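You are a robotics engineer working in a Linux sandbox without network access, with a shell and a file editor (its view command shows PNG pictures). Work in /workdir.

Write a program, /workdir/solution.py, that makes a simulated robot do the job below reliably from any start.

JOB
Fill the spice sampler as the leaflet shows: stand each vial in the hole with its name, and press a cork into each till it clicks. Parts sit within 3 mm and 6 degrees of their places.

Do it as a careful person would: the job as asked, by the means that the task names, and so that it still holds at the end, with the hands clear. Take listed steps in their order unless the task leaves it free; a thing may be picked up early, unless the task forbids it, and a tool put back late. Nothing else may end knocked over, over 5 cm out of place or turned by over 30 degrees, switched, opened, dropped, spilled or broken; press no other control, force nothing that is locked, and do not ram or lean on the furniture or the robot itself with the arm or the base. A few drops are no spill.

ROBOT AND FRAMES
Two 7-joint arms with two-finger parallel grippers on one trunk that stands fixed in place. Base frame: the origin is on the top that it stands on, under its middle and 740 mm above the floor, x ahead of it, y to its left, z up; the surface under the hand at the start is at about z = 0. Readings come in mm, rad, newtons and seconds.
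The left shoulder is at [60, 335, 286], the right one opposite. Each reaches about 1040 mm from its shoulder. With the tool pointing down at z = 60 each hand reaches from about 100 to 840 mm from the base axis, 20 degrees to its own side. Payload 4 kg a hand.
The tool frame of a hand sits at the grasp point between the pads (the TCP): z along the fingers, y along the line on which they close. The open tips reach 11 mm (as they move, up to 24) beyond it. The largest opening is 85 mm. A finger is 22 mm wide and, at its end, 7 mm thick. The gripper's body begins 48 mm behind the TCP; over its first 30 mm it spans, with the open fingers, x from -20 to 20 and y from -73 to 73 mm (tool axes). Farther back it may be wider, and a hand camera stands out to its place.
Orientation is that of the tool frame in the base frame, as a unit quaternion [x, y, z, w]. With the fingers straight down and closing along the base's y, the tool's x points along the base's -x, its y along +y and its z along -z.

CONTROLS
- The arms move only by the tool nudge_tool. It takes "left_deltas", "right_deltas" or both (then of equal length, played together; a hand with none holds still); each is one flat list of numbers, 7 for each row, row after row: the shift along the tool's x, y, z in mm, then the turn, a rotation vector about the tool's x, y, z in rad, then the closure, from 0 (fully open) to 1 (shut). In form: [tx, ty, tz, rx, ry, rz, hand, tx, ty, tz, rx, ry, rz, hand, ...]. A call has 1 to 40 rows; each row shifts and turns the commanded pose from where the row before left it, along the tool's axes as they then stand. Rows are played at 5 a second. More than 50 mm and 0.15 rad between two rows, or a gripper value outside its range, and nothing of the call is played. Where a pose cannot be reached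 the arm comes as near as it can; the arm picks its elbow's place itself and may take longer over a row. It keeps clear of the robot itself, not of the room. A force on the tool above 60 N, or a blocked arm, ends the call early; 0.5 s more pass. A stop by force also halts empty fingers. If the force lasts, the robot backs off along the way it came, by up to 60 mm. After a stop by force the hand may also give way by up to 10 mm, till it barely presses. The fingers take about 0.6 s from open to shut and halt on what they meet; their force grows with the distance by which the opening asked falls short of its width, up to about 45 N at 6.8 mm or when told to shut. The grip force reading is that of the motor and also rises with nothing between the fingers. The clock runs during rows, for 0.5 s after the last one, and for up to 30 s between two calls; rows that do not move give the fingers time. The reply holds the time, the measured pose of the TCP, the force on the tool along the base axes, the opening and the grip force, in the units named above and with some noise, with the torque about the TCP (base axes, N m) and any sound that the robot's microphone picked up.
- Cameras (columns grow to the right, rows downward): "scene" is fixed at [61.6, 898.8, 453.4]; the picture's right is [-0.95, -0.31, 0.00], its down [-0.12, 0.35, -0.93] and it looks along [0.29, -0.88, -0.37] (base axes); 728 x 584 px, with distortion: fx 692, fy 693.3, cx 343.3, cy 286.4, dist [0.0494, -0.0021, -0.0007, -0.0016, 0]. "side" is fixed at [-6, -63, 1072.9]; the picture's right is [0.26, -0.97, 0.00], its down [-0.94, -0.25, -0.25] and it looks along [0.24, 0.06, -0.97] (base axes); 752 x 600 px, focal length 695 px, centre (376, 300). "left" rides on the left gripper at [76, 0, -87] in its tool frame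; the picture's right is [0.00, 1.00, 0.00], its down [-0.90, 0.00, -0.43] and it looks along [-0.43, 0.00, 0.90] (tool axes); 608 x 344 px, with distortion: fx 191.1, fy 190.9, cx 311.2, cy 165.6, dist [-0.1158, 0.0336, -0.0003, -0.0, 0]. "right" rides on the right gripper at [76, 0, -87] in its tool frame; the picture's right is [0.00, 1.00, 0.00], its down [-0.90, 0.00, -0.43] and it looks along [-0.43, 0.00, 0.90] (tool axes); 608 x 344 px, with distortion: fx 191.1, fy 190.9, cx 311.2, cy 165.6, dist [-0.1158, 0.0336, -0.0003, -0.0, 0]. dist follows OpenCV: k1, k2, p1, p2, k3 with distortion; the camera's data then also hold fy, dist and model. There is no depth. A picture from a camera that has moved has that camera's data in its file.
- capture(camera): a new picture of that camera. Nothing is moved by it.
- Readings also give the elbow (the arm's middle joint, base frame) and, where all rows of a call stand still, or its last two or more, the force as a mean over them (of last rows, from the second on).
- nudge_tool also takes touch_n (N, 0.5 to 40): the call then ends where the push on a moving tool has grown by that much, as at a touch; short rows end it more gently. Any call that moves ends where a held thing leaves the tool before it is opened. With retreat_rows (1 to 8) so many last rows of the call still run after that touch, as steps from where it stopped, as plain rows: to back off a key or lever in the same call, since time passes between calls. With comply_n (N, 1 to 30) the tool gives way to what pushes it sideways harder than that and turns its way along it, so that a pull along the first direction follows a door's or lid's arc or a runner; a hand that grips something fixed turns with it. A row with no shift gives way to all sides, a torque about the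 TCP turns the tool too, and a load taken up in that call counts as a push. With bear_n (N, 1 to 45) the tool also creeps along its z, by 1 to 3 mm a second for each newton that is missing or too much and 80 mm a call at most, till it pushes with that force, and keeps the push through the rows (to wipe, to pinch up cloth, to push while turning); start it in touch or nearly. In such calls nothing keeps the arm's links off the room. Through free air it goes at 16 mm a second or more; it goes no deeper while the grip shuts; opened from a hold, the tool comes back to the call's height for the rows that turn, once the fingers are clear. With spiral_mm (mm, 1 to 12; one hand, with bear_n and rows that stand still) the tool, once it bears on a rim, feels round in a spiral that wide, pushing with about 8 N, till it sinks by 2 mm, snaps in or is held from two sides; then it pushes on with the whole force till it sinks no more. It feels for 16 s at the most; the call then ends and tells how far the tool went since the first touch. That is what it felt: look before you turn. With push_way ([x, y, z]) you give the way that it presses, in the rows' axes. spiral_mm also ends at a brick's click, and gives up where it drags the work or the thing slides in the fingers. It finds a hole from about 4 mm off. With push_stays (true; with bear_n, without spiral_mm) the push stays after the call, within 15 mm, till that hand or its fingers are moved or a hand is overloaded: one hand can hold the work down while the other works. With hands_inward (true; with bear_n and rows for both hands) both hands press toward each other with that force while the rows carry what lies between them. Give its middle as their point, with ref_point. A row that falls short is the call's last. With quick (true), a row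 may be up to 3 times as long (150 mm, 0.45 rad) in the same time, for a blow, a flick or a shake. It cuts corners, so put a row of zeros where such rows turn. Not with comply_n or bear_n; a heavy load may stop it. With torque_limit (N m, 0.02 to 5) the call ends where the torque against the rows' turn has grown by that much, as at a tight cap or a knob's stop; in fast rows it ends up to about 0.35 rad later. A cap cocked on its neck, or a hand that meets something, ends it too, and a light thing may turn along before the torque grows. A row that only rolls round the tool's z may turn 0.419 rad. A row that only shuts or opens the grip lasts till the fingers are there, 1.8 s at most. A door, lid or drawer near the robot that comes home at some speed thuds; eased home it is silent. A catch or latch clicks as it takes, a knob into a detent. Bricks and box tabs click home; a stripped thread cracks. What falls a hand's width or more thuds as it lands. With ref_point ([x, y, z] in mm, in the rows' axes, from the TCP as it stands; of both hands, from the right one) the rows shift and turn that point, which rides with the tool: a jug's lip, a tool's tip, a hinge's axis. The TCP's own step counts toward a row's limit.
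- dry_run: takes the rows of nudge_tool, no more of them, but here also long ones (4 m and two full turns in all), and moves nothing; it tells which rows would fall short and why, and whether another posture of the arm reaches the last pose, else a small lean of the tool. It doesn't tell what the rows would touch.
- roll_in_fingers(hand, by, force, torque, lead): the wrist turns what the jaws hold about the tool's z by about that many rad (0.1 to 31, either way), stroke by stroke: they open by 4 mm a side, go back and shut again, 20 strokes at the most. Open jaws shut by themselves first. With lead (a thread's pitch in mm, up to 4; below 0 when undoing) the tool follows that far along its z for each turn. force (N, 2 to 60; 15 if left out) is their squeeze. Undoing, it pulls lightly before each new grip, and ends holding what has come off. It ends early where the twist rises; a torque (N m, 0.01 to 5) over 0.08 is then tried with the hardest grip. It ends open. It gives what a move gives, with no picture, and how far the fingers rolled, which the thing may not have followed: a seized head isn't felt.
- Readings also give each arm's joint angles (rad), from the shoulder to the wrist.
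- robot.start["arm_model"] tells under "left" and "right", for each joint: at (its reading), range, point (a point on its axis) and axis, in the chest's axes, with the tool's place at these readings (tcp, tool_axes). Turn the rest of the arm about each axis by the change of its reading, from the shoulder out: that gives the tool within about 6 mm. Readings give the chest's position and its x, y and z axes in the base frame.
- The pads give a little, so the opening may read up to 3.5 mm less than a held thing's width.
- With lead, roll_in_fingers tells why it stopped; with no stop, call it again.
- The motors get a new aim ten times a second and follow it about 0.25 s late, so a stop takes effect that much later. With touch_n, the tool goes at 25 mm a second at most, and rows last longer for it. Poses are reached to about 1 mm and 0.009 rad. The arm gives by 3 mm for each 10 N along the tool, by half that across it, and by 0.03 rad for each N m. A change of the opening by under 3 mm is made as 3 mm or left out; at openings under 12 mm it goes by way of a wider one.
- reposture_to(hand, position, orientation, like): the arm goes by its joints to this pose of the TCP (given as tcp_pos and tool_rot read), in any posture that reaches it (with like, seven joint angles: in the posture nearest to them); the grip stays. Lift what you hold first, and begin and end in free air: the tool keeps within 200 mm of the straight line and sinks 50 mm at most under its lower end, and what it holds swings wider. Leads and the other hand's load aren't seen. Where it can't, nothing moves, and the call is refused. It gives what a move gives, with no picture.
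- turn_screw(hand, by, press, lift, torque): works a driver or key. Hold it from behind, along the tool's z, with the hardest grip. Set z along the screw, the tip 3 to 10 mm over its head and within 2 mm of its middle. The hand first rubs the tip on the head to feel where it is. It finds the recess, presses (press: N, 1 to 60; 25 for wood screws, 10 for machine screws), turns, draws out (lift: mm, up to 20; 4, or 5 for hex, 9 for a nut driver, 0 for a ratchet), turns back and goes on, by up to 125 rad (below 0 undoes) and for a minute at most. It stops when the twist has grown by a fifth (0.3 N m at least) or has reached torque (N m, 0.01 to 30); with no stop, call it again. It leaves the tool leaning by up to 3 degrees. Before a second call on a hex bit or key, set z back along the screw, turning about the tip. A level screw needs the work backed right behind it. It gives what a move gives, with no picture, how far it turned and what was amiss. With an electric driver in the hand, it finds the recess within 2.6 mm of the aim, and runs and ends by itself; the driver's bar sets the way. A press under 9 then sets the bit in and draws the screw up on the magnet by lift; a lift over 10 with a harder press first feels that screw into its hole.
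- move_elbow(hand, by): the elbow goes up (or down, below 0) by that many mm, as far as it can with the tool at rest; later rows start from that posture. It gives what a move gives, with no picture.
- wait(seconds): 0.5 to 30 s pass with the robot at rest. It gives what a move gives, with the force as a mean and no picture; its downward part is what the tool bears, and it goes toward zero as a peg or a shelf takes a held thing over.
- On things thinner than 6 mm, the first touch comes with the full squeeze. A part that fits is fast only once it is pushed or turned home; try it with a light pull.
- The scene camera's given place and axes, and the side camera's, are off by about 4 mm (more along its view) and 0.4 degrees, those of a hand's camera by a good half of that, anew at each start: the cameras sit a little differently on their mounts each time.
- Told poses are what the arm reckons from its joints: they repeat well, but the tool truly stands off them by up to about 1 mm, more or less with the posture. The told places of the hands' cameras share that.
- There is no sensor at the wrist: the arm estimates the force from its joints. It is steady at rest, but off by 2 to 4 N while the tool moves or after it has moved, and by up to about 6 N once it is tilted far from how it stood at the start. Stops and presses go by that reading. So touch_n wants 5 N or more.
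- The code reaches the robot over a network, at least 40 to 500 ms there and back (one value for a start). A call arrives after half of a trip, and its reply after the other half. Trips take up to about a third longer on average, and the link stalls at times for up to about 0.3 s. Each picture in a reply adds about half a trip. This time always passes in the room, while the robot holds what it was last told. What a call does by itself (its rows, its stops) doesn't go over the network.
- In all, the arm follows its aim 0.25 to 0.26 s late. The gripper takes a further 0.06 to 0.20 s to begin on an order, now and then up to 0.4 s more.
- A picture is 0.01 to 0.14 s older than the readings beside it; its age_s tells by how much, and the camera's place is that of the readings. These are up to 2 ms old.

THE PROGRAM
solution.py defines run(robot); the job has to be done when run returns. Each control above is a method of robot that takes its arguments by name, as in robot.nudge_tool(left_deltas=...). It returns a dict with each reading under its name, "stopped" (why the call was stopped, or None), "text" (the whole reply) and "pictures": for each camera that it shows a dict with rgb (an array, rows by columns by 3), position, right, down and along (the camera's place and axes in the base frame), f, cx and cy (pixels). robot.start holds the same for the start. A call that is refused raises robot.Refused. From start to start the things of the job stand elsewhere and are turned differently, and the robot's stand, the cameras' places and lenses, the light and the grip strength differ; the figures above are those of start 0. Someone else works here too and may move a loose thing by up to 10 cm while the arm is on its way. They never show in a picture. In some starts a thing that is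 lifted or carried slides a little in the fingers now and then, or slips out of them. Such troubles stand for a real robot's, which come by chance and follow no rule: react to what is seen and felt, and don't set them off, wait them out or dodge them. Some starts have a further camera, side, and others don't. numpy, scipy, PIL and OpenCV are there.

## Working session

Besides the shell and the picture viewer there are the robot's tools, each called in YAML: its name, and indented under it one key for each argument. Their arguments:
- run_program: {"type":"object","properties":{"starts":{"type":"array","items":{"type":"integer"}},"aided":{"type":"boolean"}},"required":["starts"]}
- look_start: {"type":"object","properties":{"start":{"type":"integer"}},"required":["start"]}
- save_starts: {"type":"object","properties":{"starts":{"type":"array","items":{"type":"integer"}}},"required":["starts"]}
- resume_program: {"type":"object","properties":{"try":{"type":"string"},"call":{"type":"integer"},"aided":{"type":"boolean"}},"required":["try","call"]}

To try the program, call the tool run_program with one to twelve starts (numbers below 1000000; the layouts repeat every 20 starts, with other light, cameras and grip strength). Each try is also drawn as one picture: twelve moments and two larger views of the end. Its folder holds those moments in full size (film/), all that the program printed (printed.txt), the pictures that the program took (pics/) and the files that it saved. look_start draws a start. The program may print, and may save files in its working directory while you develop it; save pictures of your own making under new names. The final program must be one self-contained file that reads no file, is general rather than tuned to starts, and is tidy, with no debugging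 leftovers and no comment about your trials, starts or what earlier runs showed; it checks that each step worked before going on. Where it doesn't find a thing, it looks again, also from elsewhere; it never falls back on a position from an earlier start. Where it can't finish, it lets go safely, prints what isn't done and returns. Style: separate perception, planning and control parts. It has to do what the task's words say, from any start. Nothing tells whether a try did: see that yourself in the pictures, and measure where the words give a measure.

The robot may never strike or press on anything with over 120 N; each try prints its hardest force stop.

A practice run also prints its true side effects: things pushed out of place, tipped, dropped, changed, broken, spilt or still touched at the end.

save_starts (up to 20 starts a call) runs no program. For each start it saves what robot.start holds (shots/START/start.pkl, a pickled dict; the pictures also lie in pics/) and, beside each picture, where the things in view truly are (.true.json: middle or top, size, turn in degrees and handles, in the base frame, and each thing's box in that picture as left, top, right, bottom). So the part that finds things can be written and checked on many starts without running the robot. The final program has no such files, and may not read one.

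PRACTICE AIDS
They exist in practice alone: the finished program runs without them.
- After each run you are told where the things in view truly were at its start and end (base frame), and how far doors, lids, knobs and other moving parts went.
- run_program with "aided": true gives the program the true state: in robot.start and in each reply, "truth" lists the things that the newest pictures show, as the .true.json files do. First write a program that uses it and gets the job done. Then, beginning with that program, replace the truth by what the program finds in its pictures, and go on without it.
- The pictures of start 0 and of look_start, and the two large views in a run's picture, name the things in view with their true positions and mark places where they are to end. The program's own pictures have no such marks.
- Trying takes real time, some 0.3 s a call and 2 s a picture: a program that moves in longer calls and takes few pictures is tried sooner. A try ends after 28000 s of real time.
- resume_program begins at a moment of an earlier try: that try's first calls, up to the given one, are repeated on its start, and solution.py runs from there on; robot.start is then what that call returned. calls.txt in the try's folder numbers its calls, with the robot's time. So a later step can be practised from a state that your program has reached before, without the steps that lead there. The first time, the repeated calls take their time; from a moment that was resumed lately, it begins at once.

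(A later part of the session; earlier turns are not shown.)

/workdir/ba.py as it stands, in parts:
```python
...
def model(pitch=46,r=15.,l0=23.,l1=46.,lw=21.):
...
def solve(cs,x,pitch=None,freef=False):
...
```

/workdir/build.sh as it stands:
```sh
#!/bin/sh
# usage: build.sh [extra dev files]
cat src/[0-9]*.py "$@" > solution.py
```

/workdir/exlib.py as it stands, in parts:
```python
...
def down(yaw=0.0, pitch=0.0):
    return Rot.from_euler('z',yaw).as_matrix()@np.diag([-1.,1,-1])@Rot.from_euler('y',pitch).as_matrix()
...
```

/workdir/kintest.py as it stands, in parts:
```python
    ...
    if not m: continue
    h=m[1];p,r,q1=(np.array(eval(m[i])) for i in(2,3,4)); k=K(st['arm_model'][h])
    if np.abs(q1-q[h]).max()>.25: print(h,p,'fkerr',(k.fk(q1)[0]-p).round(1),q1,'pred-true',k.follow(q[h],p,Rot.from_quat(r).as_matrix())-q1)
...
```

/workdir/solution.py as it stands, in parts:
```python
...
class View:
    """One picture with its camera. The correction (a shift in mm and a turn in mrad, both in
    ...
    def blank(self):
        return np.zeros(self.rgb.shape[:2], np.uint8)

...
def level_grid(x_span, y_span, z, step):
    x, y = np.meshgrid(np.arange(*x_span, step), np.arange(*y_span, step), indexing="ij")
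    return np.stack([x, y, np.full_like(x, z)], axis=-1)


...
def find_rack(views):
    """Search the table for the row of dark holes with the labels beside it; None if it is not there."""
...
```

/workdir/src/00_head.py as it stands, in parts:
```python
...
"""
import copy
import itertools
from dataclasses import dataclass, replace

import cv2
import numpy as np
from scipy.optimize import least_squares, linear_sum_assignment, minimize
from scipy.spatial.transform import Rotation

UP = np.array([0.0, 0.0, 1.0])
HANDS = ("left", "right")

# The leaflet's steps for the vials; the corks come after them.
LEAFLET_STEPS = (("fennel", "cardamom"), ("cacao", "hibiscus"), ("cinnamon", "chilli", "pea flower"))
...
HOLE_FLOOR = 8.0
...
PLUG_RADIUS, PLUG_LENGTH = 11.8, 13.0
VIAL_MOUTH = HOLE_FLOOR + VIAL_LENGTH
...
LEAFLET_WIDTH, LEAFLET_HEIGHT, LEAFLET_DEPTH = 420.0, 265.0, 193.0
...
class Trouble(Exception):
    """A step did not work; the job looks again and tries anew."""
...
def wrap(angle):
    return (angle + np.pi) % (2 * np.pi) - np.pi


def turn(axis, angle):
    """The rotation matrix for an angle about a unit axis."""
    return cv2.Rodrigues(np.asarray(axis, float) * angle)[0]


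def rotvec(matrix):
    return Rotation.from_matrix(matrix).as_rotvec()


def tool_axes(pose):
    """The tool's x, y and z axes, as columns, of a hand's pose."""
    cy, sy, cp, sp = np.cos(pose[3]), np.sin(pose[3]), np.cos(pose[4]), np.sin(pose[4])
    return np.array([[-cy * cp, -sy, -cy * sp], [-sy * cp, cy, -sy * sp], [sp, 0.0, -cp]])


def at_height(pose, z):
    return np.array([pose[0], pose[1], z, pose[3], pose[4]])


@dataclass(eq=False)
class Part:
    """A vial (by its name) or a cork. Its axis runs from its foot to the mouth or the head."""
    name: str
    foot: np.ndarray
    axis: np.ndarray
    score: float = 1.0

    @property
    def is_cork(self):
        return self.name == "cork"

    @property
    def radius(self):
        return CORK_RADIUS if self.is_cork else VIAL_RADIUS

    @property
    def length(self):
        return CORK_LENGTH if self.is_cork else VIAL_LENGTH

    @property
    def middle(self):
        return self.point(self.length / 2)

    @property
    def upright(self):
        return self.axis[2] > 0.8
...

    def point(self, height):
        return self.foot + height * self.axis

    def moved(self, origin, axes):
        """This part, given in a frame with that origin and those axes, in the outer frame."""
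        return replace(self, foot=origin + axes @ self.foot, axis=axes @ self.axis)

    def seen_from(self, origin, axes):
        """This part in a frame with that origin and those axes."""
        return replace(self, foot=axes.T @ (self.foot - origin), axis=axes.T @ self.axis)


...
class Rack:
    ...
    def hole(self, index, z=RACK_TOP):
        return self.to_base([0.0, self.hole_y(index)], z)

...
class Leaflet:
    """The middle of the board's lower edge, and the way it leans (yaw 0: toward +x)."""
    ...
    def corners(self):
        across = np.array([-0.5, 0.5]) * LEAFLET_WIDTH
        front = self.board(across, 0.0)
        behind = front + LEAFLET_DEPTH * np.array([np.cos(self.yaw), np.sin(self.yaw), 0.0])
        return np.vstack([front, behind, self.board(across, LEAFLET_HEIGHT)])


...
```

View /workdir/v/a.png

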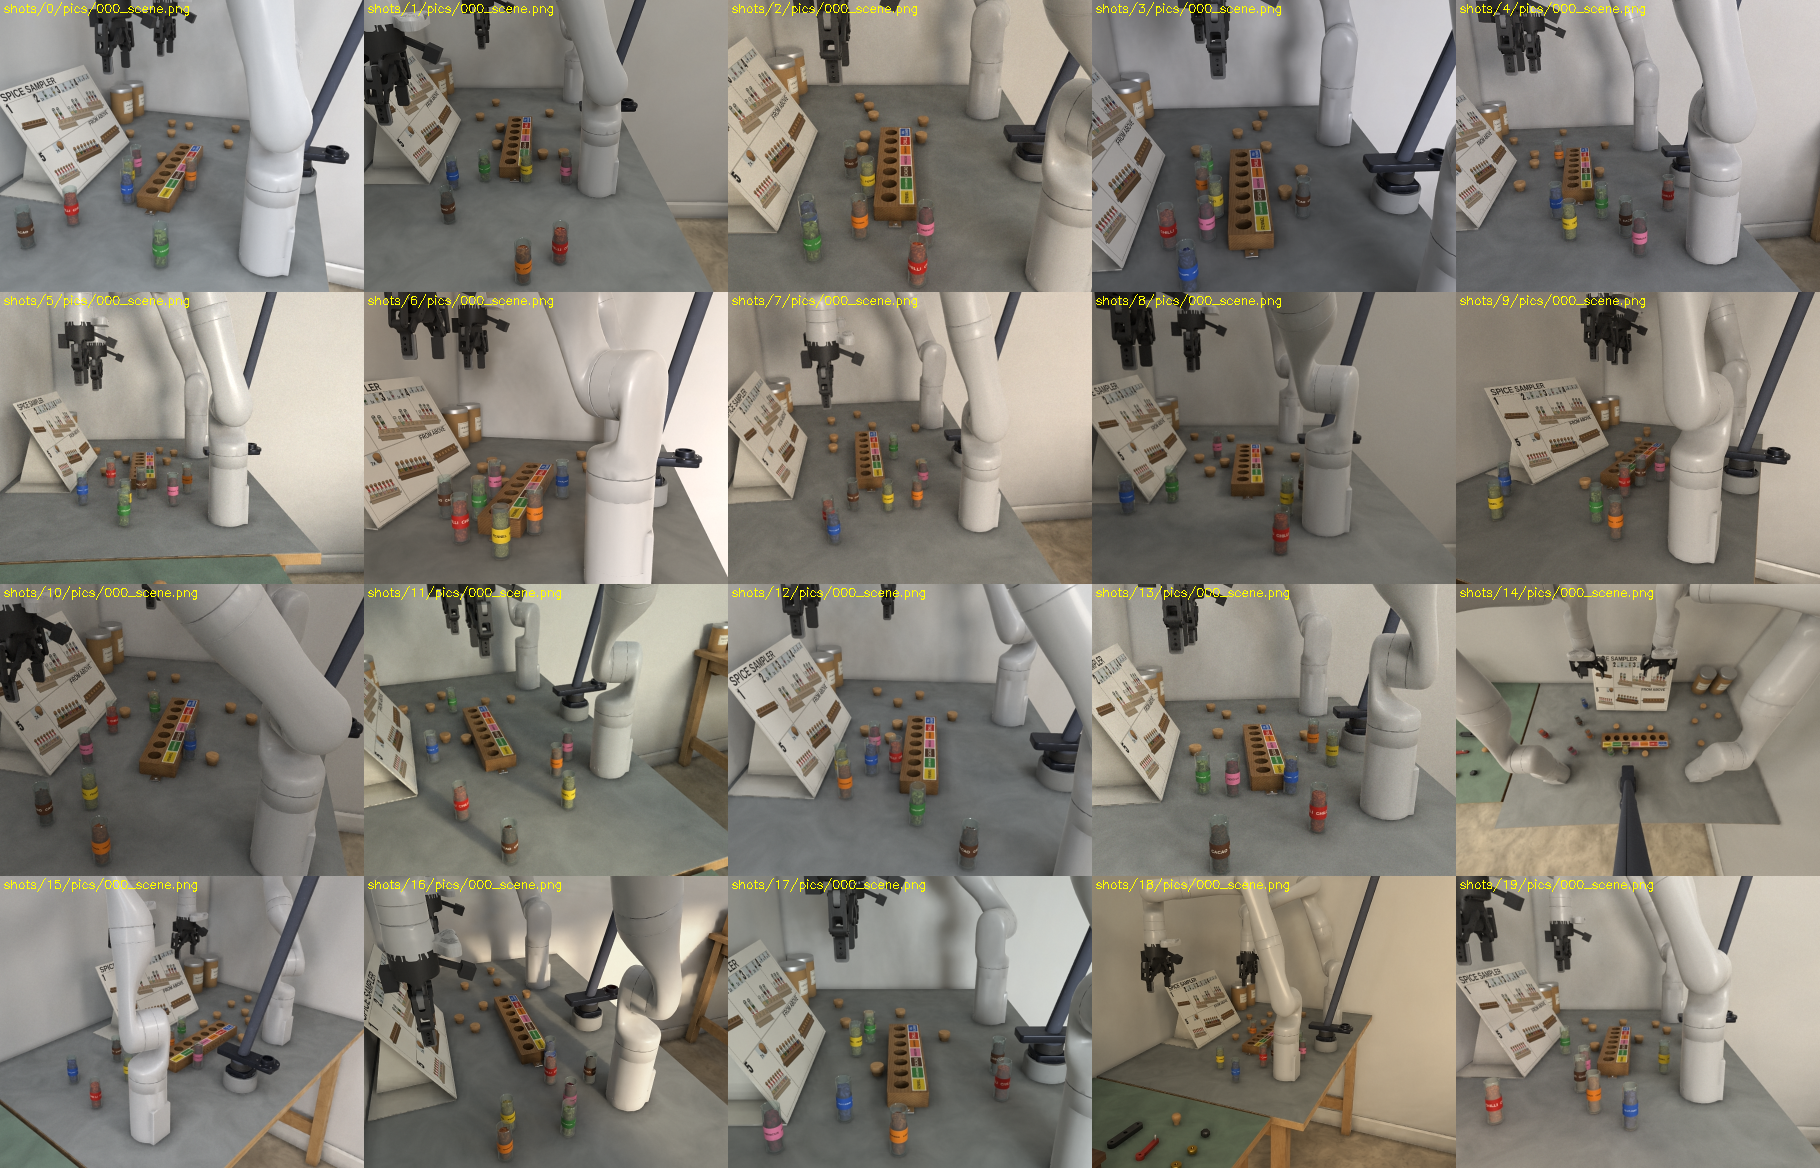

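```bash
cd /workdir; python3 - <<'E'
import re
s=open('src/00_head.py').read()
s=s.replace("import copy\nimport itertools\nfrom dataclasses import dataclass, replace\n","import copy\nimport itertools\nfrom dataclasses import dataclass, field, replace\nfrom functools import lru_cache\n")
s=s.replace("from scipy.spatial.transform import Rotation\n","from scipy.spatial import ConvexHull\nfrom scipy.spatial.transform import Rotation\n")
s=s.replace('HANDS = ("left", "right")\n','HANDS = ("left", "right")\nSIDE = {"left": 1, "right": -1}\n')
s=s.replace('''def rotvec(matrix):
    return Rotation.from_matrix(matrix).as_rotvec()
''','''def rotvec(matrix):
    return cv2.Rodrigues(np.ascontiguousarray(matrix))[0].ravel()


def heading(yaw):
    return np.array([np.cos(yaw), np.sin(yaw), 0.0])
''')
s=s.replace('''    def point(self, height):''','''    @property
    def bottom(self):
        """The height of its lowest point."""
        foot_radius = PLUG_RADIUS if self.is_cork else self.radius
        rims = ((0.0, foot_radius), (PLUG_LENGTH, self.radius), (self.length, self.radius))
        return min(self.point(h)[2] - r * np.hypot(*self.axis[:2]) for h, r in rims)

    def on_table(self):
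        return replace(self, foot=self.foot - self.bottom * UP)

    def point(self, height):''')
s=s.replace("front + LEAFLET_DEPTH * np.array([np.cos(self.yaw), np.sin(self.yaw), 0.0])","front + LEAFLET_DEPTH * heading(self.yaw)")
s+='''
@dataclass
class Scene:
    """All that is known: the room, the rack, the parts on the table and those in the rack."""
    room: Room = field(default_factory=Room)
    rack: Rack = None
    loose: list = field(default_factory=list)
    placed: list = field(default_factory=list)

    def goal(self, name, hole):
        """A vial or a cork as it is to stand at that hole."""
        return Part(name, self.rack.hole(hole, VIAL_MOUTH - PLUG_LENGTH if name == "cork" else HOLE_FLOOR), UP)

'''
open('src/00_head.py','w').write(s)
E
cat > src/05_hand.py <<'E'

# ---- The robot's shape ---------------------------------------------------------------

SHOULDERS = {"left": np.array([60.0, 330.0, 286.0]), "right": np.array([60.0, -330.0, 286.0])}
COLUMN_RADIUS, LINK_RADIUS = 52.0, 48.0
MAST_FOOT_RADIUS, MAST_FOOT_TOP = 52.0, 80.0
MAST_BRACKET = ((-112.0, -30.0, 0.0), (78.0, 30.0, 104.0))
MAST_POLE, MAST_POLE_RADIUS = ((23.0, 0.0, 100.0), (-170.0, 0.0, 800.0)), 24.0

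# The hand, in the tool frame.
CAMERA_IN_TOOL = np.array([76.0, 0.0, -87.0])
WRIST_BEHIND_TCP = 309.5
WIDEST_OPENING = 85.0
PAD_HALF_WIDTH = 11.0
HAND_RADIUS = 40.0
HAND_FITTINGS = (((-57, -25, -115), (-20, 25, -80)), ((62, -13, -110), (97, 13, -78)),
                 ((20, -13, -125), (70, 13, -98)), ((38, -46, -160), (78, 46, -133)))


def tip_reach(opening):
    """How far the finger tips stand beyond the TCP; the linkage moves them as it closes."""
    return np.sqrt(57.5 ** 2 - (opening / 2 - 5.7) ** 2) - 33.0


def box_corners(low, high):
    return np.array(list(itertools.product(*zip(low, high))), float)


def finger_boxes(opening):
    """Boxes (low and high corner) round the pads, the links and the palm."""
    half, tip = opening / 2, tip_reach(opening)
    one_side = [((-PAD_HALF_WIDTH, half, tip - 38), (PAD_HALF_WIDTH, half + 7.5, tip)),
                ((-10, half, tip - 38), (10, half + 12, tip - 14)),
                ((-14, half, tip - 48), (14, half + 21, tip - 36)),
                ((-20, min(half - 3, 22), -64), (20, half + 14, tip - 42)),
                ((-16, half + 10, -100), (16, max(half + 31, 68), tip - 42))]
    mirrored = [((a[0], -b[1], a[2]), (b[0], -a[1], b[2])) for a, b in one_side]
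    return one_side + mirrored + [((-20, -42, -100), (20, 42, -56))]

E
cat > src/40_plan.py <<'E'

# ======================================================================================
# Planning
# ======================================================================================

LEAST_GAP, EASY_GAP = 2.5, 14.0       # between the hand and anything else
TRAVEL_FLOOR = 124.0                  # nothing that travels hangs lower than this
FINGER_PLAY = 12.0                    # the fingers open this much wider than a part
GRIP_INSET = 11.0                     # from the finger tips to the point that they grip
GRIP_HEIGHT = {True: 19.0, False: 69.0}
WRIST_RANGE = (262.0, 705.0)          # from the shoulder
YAWS = np.radians(np.arange(0, 360, 15))
PITCHES = np.radians((0, 15, -15, 30, -30, 45, -45, 60))
STEEPEST_RELEASE = np.radians(50)


def between(start, end, step):
    start, end = np.asarray(start, float), np.asarray(end, float)
    return np.linspace(start, end, int(np.ceil(np.linalg.norm(end - start) / step)) + 1)


def box_surface(low, high, step, margin=0.0):
    ticks = [between([a - margin], [b + margin], step).ravel() for a, b in zip(low, high)]
    outer = np.ones([len(t) for t in ticks], bool)
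    outer[1:-1, 1:-1, 1:-1] = False
    return np.stack(np.meshgrid(*ticks, indexing="ij"), axis=-1)[outer]


@lru_cache(maxsize=None)
def hand_points(opening):
    """Points all over the hand, in the tool frame; what lies far from the tips has a margin."""
    fingers = [box_surface(low, high, 8 if high[2] > 0 else 13) for low, high in finger_boxes(opening)]
    fittings = [box_surface(low, high, 16, margin=3) for low, high in HAND_FITTINGS]
    body = [(HAND_RADIUS + 3) * heading(a) + z * UP for a in YAWS[::2] for z in np.arange(-100, -300, -25)]
    return np.vstack(fingers + fittings + [body])


def part_points(part):
    across = np.linalg.svd(part.axis[None])[2][1:]
    ring = part.radius * np.column_stack([np.cos(YAWS[::3]), np.sin(YAWS[::3])]) @ across
    return np.vstack([point + ring for point in between(part.foot, part.point(part.length), 20)])


def dense(way, step, turn_step):
    """The poses along a way, in steps no longer than these; a pose given twice makes a pause."""
    poses = []
    for start, end in zip(way, way[1:]):
        length = max(np.linalg.norm((end - start)[:3]) / step, np.linalg.norm((end - start)[3:]) / turn_step)
        poses += list(np.linspace(start, end, max(1, int(np.ceil(length))) + 1)[1:])
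    return poses


class Obstacles:
    """What a hand has to keep clear of: upright posts, convex solids and balls."""

    def __init__(self, scene, without=None, balls=()):
        room = scene.room
        posts = [(*shoulder[:2], COLUMN_RADIUS + 6, shoulder[2] + 60) for shoulder in SHOULDERS.values()]
        posts.append((0.0, 0.0, MAST_FOOT_RADIUS + 2, MAST_FOOT_TOP))
        for part in scene.loose + scene.placed:
            if part is not without:
                for x, y, z in between(part.foot, part.point(part.length), 12 if part.lying else 100):
                    posts.append((x, y, part.radius, z + part.radius * part.lying))
        bodies = [(box_corners(*MAST_BRACKET), 3.0)] + [(box_corners(*box), 5.0) for box in room.boxes]
        if room.leaflet:
            bodies.append((room.leaflet.corners(), 8.0))
        if scene.rack:
            bodies.append((scene.rack.corners(), 0.0))
        self.solids = [ConvexHull(corners).equations - [0, 0, 0, margin] for corners, margin in bodies]
        self.solids += [np.array([[0, 1, 0, -room.right_wall - 15]]), np.array([[-1, 0, 0, room.back_wall - 15]])]
        self.posts = np.array(posts)
        self.balls = np.array([(*centre, MAST_POLE_RADIUS + 8) for centre in between(*MAST_POLE, 25)] + list(balls))

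    def distances(self, points, reach=EASY_GAP):
        """How far each point is from the nearest obstacle, up to that reach."""
        low, high = points.min(axis=0) - reach, points.max(axis=0) + reach
        distance = np.full(len(points), reach)
        for x, y, radius, top in self.posts:
            if low[2] < top and low[0] - radius < x < high[0] + radius and low[1] - radius < y < high[1] + radius:
                beside = np.hypot(points[:, 0] - x, points[:, 1] - y) - radius
                distance = np.minimum(distance, np.maximum(beside, points[:, 2] - top))
        centres, radii = self.balls[:, :3], self.balls[:, 3:]
        for ball in self.balls[np.all((centres > low - radii) & (centres < high + radii), axis=1)]:
            distance = np.minimum(distance, np.linalg.norm(points - ball[:3], axis=1) - ball[3])
        for planes in self.solids:
            if np.all(planes[:, :3] @ (low + high) - np.abs(planes[:, :3]) @ (high - low) < -2 * planes[:, 3]):
                distance = np.minimum(distance, (planes[:, :3] @ points.T + planes[:, 3:]).max(axis=0))
        return distance

    def gap(self, pose, body):
        """The least distance of a body (points in the tool frame) at that pose of the hand."""
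        points = pose[:3] + body @ tool_axes(pose).T
        return -1.0 if points[:, 2].min() < -1 else self.distances(points).min()


class Kinematics:
    """One arm's joints, and how they follow the tool: each step by the least motion."""

    def __init__(self, model, chest):
        self.at, self.limits = np.array(model["at"]), np.array(model["range"]) + [0.12, -0.12]
        self.pivots, self.shafts = np.array(model["point"]) + chest, np.array(model["axis"])
        self.tcp, self.axes = np.array(model["tcp"]) + chest, np.array(model["tool_axes"]).T

    def chain(self, joints):
        """The TCP, the tool's axes, and each joint's pivot and shaft."""
        rotation, shift, pivots, shafts = np.eye(3), np.zeros(3), [], []
        for pivot, shaft, angle in zip(self.pivots, self.shafts, joints - self.at):
            pivots.append(rotation @ pivot + shift)
            shafts.append(rotation @ shaft)
            rotation = rotation @ turn(shaft, angle)
            shift = pivots[-1] - rotation @ pivot
        return rotation @ self.tcp + shift, rotation @ self.axes, np.array(pivots), np.array(shafts)

    def follow(self, joints, pose):
        """The joints at a pose near by, or None where they would come to a limit."""
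        for _ in range(2):
            tcp, axes, pivots, shafts = self.chain(joints)
            jacobian = np.vstack([np.cross(shafts, tcp - pivots).T / 1000, shafts.T])
            error = np.append((pose[:3] - tcp) / 1000, rotvec(tool_axes(pose) @ axes.T))
            joints = joints + jacobian.T @ np.linalg.solve(jacobian @ jacobian.T + 1e-5 * np.eye(6), error)
        within = np.all((joints > self.limits[:, 0]) & (joints < self.limits[:, 1]))
        return joints if within and np.linalg.norm(error[:3]) < 0.015 else None

    def links(self, joints):
        """Points along the upper arm and the forearm, from above the shoulder to the wrist."""
        shoulder, elbow, wrist = self.chain(joints)[2][[1, 3, 5]]
        return np.vstack([between((shoulder + elbow) / 2, elbow, 45), between(elbow, wrist, 45)])

    def balls(self, joints):
        """This arm as an obstacle to the other one."""
        tcp, axes, pivots, _ = self.chain(joints)
        line = np.vstack([between(pivots[1], pivots[3], 45), self.links(joints), between(pivots[5], tcp, 45)])
        hand = [(*(tcp + axes @ (0, 0, -60)), 95.0), (*(tcp + axes @ (60, 0, -115)), 80.0)]
        return [(*point, LINK_RADIUS + 20) for point in line] + hand


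def wrist_of(pose):
    return pose[:3] - WRIST_BEHIND_TCP * tool_axes(pose)[:, 2]


def wind_up(hand, pose):
    """The pose with its yaw wound to where the last joint has it; None if that arm cannot take it."""
    offset = wrist_of(pose) - SHOULDERS[hand]
    bearing = np.arctan2(offset[1], offset[0])
    wound = (SIDE[hand] * (pose[3] - bearing)) % (2 * np.pi)
    if not WRIST_RANGE[0] < np.linalg.norm(offset) < WRIST_RANGE[1] or abs(wound - np.pi) > 2.75 or abs(bearing) > 2:
        return None
    return np.array([*pose[:3], bearing + SIDE[hand] * wound, pose[4]])


def look_pose(point, yaw, z):
    """The pose from which the hand's camera has that point in its free field of view."""
    return np.array([*(point + (CAMERA_IN_TOOL[0] - 0.14 * (z + 87 - point[2])) * heading(yaw))[:2], z, yaw, 0.0])


def lean(axis, yaw):
    """How far an axis leans from upright toward that heading."""
    return np.arctan2(axis @ heading(yaw), axis[2])


def yaws_along(part):
    """The yaws at which the fingers close square to the part's axis."""
    return np.arctan2(part.axis[1], part.axis[0]) + np.array([0, np.pi]) if part.lying else YAWS


def grip_pose(part, yaw, pitch):
    """Where the hand stands to grip a vial near its mouth, or a cork by its head."""
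    pose = np.array([0.0, 0.0, 0.0, yaw, pitch])
    point = part.point(GRIP_HEIGHT[part.is_cork])
    pose[:3] = point - (tip_reach(2 * part.radius) - GRIP_INSET) * tool_axes(pose)[:, 2]
    lowest = point[2] - GRIP_INSET * np.cos(pitch) - PAD_HALF_WIDTH * abs(np.sin(pitch))
    return at_height(pose, pose[2] + max(0.0, 2.5 - lowest))


def release_pose(held, target, yaw):
    """Where the hand stands when the held part (in the tool frame) is at the target."""
    pose = np.array([0.0, 0.0, 0.0, yaw, wrap(lean(target.axis, yaw) - np.arctan2(-held.axis[0], -held.axis[2]))])
    pose[:3] = target.foot - tool_axes(pose) @ held.foot
    return pose


def opening_for(part):
    return 2 * part.radius + FINGER_PLAY


@dataclass
class Transfer:
    """One way to move a part: the hand, where it grips, and where it lets go at the target."""
    hand: str
    grip: np.ndarray
    release: np.ndarray
    target: Part
    cost: float


class Planner:
    """Chooses grasps and ways in the scene as it is known at the moment."""

    def __init__(self, start, scene):
        self.scene = scene
        self.kinematics = {hand: Kinematics(start["arm_model"][hand], start["chest position"]) for hand in HANDS}

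    @staticmethod
    def rated(hand, poses, body, obstacles):
        """The poses that this hand can take, the best first, each with its cost."""
        found = []
        for pose in poses:
            pose = wind_up(hand, pose)
            if pose is not None and wind_up(hand, at_height(pose, pose[2] + 110)) is not None:
                gap = obstacles.gap(pose, body)
                if gap >= LEAST_GAP:
                    offset = wrist_of(pose) - SHOULDERS[hand]
                    wound = SIDE[hand] * (pose[3] - np.arctan2(offset[1], offset[0]))
                    strain = 0.1 * (wound - np.pi) ** 2 + max(0.0, np.hypot(*offset[:2]) - 450) / 150
                    found.append((12 / gap + 3 * abs(pose[4]) + strain, pose))
        return sorted(found, key=lambda entry: entry[0])

    def releases(self, hand, held, target, obstacles):
        poses = [release_pose(held, target, yaw) for yaw in yaws_along(target)]
        poses = [pose for pose in poses if abs(pose[4]) < STEEPEST_RELEASE]
        return self.rated(hand, poses, hand_points(opening_for(held)), obstacles)

    def transfers(self, part, targets, without=None):
        """The ways to bring a part to one of the targets in a single grasp, the best first."""
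        obstacles = Obstacles(self.scene, without or part)
        found = []
        for hand, pitch in itertools.product(HANDS, PITCHES):
            poses = [grip_pose(part, yaw, pitch) for yaw in yaws_along(part)]
            grips = self.rated(hand, poses, hand_points(opening_for(part)), obstacles)[:8]
            for target in targets:
                releases = None
                for grip_cost, grip in grips:
                    if releases is None or part.lying:
                        releases = self.releases(hand, part.seen_from(grip[:3], tool_axes(grip)), target, obstacles)
                    found += [Transfer(hand, grip, pose, target, grip_cost + cost + 0.25 * abs(pose[3] - grip[3]))
                              for cost, pose in releases[:6]]
        return sorted(found, key=lambda transfer: transfer.cost)

    def free_spots(self, part):
        """A few places on the table with room round them, the nearest first."""
        grid = level_grid((190, 521), (-400, 521), 15.0, 30.0).reshape(-1, 3)
        room = Obstacles(self.scene, part).distances(grid, reach=95.0)
        reach = np.min([np.linalg.norm(grid[:, :2] - shoulder[:2], axis=1) for shoulder in SHOULDERS.values()], axis=0)
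        cost = np.linalg.norm(grid - part.middle, axis=1) - 6 * room + 3 * np.maximum(0, 290 - reach)
        spots = []
        for index in np.argsort(cost):
            if room[index] > 45 and all(np.linalg.norm(grid[index] - spot) > 80 for spot in spots):
                spots.append(grid[index])
        return spots[:6]

    def resting(self, part, axes):
        """The part as it could be laid on the free spots, with its axis along one of these."""
        return [replace(part, foot=spot - part.length / 2 * axis, axis=axis).on_table()
                for spot in self.free_spots(part) for axis in axes]

    def choices(self, part, goals):
        """Lists of transfers, from the most direct on: to a goal; else upright onto a spot from
        which a goal is in reach; else onto its side, so that it can be stood up from there."""
        yield self.transfers(part, goals)
        standing = self.resting(part, [UP])
        for stop in standing:
            transfers = self.transfers(part, [stop])
            if transfers and self.transfers(stop, goals, without=part):
                yield transfers
        if not part.upright:
            for stop in self.resting(part, [heading(yaw) for yaw in YAWS[::3]]):
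                transfers = self.transfers(part, [stop])
                if transfers and self.transfers(stop, [replace(stop, foot=stop.middle, axis=UP).on_table()], part):
                    yield transfers

    def route(self, hand, joints, start, goal, body, other_joints, without=None):
        """A way from start to goal: straight up, across at a safe height, and straight down.

        Returns its corners and the joints at its end, or None."""
        other = self.kinematics[HANDS[hand == "left"]]
        obstacles = Obstacles(self.scene, without, other.balls(other_joints))
        hang = max(-(body @ tool_axes(pose)[2]).min() for pose in np.linspace(start, goal, 7))
        height = max(start[2], goal[2], TRAVEL_FLOOR + hang)
        stops = [np.array([x, y, 0.0, *(start + goal)[3:] / 2]) for x in (220, 330) for y in range(-300, 451, 150)]
        stops.sort(key=lambda stop: np.linalg.norm((stop - start)[:2]) + np.linalg.norm((stop - goal)[:2]))
        for via, z in [([], height), ([], height + 70)] + [([stop], height) for stop in stops[:5]]:
            across = [at_height(pose, z) for pose in [start] + via + [goal]]
            if all(obstacles.gap(pose, body) >= LEAST_GAP for pose in dense(across, 30, 0.2)):
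                end = self.follow(hand, joints, [start] + across + [goal], obstacles)
                if end is not None:
                    return [start] + across + [goal], end
        return None

    def follow(self, hand, joints, way, obstacles):
        """The joints at the end of a way; None if they come to a limit or the arm's links hit something."""
        kinematics = self.kinematics[hand]
        for pose in dense(way, 40, 0.2):
            joints = kinematics.follow(joints, pose)
            if joints is None or obstacles.distances(kinematics.links(joints), LINK_RADIUS).min() < LINK_RADIUS:
                return None
        return joints

E
cat > src/50_control.py <<'E'

# ======================================================================================
# Control
# ======================================================================================

MOST_ROWS = 40
TOUCH_N = 8.0


class Arm:
    """One arm: it plays ways as rows, and keeps what it was last told and what it last read."""

    def __init__(self, robot, hand):
        self.robot, self.hand = robot, hand
        self.closure = 0.0
        self.held = None                  # the part in the fingers, in the tool frame
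        self.correction = np.zeros(6)     # of its camera
        self.clicks = 0
        self.pose = np.zeros(5)
        self._read(robot.start)
        self._take_as_told()
        self.first_joints, self.first_pose = self.joints, self.pose

    def _read(self, reply):
        self.position = np.array(reply[self.hand + "_tcp_pos"], float)
        self.axes = Rotation.from_quat(reply[self.hand + "_tool_rot"]).as_matrix()
        self.width = reply[self.hand + "_width"]
        self.joints = np.array(reply[self.hand + "_joint angles"], float)
        self.stopped = reply["stopped"]
        heard = " ".join(line for line in reply["text"].splitlines() if "heard" in line)
        self.clicks += "snap" in heard or "click" in heard

    def _take_as_told(self):
        """Go on from where the hand is, since it is not where the rows led."""
        self.told = self.position, self.axes
        yaw = np.arctan2(-self.axes[0, 1], self.axes[1, 1])
        pitch = np.arctan2(self.axes[2, 0], -self.axes[2, 2])
        self.pose = np.array([*self.position, self.pose[3] + wrap(yaw - self.pose[3]), pitch])

    def _rows(self, poses):
        position, axes = self.told
        rows = []
        for pose in poses:
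            rows += [*(axes.T @ (pose[:3] - position)), *rotvec(axes.T @ tool_axes(pose)), self.closure]
            position, axes = pose[:3], tool_axes(pose)
        return {self.hand + "_deltas": [float(value) for value in rows]}

    def _play(self, poses, **options):
        """Play one call; tell whether the hand got to its last pose."""
        self._read(self.robot.nudge_tool(**self._rows(poses), **options))
        self.pose, self.told = poses[-1], (poses[-1][:3], tool_axes(poses[-1]))
        miss = max(np.linalg.norm(self.position - self.told[0]), 150 * np.linalg.norm(self.axes - self.told[1]))
        if self.stopped or miss > 3:
            self._take_as_told()
        if self.held and self.width < 2 * self.held.radius - 10:
            self.held = None
            raise Trouble("the part slipped out of the fingers")
        return not self.stopped and miss < 20

    def can_go(self, way):
        """Ask the robot whether all of a way is in reach."""
        return "fall short" not in self.robot.dry_run(**self._rows(dense(way, 200, 0.7)[:MOST_ROWS]))["text"]

    def go(self, way):
        """Move through free air, with a pause at each corner so that none is cut."""
        corners = [pose for before, pose in zip([self.pose] + way, way) if np.abs(pose - before).max() > 0.01]
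        poses = dense([self.pose] + [pose for pose in corners for _ in range(2)], 30 if self.held else 42, 0.13)
        for first in range(0, len(poses), MOST_ROWS):
            if not self._play(poses[first:first + MOST_ROWS]):
                raise Trouble(f"the {self.hand} hand did not get through")

    def feel_to(self, pose, step):
        """Move slowly to a pose, in rows of that many mm; tell whether a touch ended it."""
        poses = dense([self.pose, pose], step, 0.03)
        return not all(self._play(poses[first:first + MOST_ROWS], touch_n=TOUCH_N)
                       for first in range(0, len(poses), MOST_ROWS))

    def press(self, force, **options):
        """Bear straight down with that force."""
        self._play([self.pose] * 5, bear_n=force, push_way=(-self.told[1][2]).tolist(), **options)
        self._take_as_told()

    def open_to(self, opening):
        self.held = None
        self.closure = 1 - opening / WIDEST_OPENING
        if abs(self.width - opening) > 3:
            self._play([self.pose])

    def shut(self):
        self.closure = 1.0
        self._play([self.pose])

    def reset_posture(self, pose, joints):
        """Go by the joints to a pose, in the posture nearest to the given one."""
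        self._read(self.robot.reposture_to(
            hand=self.hand, position=pose[:3].tolist(), like=joints.tolist(),
            orientation=Rotation.from_matrix(tool_axes(pose)).as_quat().tolist()))
        self.pose = pose
        self._take_as_told()

    def look(self):
        return View(self.robot.capture(camera=self.hand)["pictures"][self.hand], self.correction, self.width)

    @property
    def load(self):
        """The held part, in the base frame."""
        return self.held.moved(self.position, self.axes)

E
sh build.sh; cat > t_plan.py <<'E'
import solution as S, numpy as np, json, glob, pickle, time, sys
np.set_printoptions(precision=2,suppress=True,linewidth=170)
def truth(s):
    T={}
    for f in glob.glob(f'shots/{s%20}/pics/*.true.json'):
        for t in json.load(open(f))['things']: T[(t['name'],tuple(t['centre']))]=t
    return list(T.values())
def parts(T):
    return [S.Part('cork' if 'cork' in t['name'] else t['name'][:-5],np.array([*t['centre'][:2],0.]),S.UP) for t in T if 'vial' in t['name']]
def leaflet(T):
    t=[t for t in T if t['name']=='leaflet'][0]; yaw=np.radians(t['yaw']+90)
    return S.Leaflet(*(np.array(t['centre'])-96.5*S.heading(yaw))[:2],yaw)
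if __name__=='__main__':
  for s in range(20):
    st=pickle.load(open(f'shots/{s}/start.pkl','rb'))
    vs=[S.View(p) for k,p in st['pictures'].items()]
    for v in vs[:]: 
        if v.size[1]!=344: v.hand_mask=lambda v=v:v.blank().astype(bool)
    r=S.find_rack(vs); print(s,r and np.round([r.x,r.y,r.yaw],2))
E
python3 t_plan.py
```

```text
0 [340.  62.   0.]
1 [286. 110.   0.]
2 [340.   8.   0.]
3 [337. -37.   0.]
4 [340. -88.   0.]
5 [295. -94.   0.]
6 [292.  59.   0.]
7 [340. -34.   0.]
8 [241.  11.   0.]
9 [340. -43.   0.]
10 [340. -37.   0.]
11 [340.  56.   0.]
12 [340. -88.   0.]
13 [289.  59.   0.]
14 [235. -40.   0.]
15 [241. -91.   0.]
16 [241. -31.   0.]
17 [340. -37.   0.]
18 [289.   5.   0.]
19 [292.  59.   0.]
```

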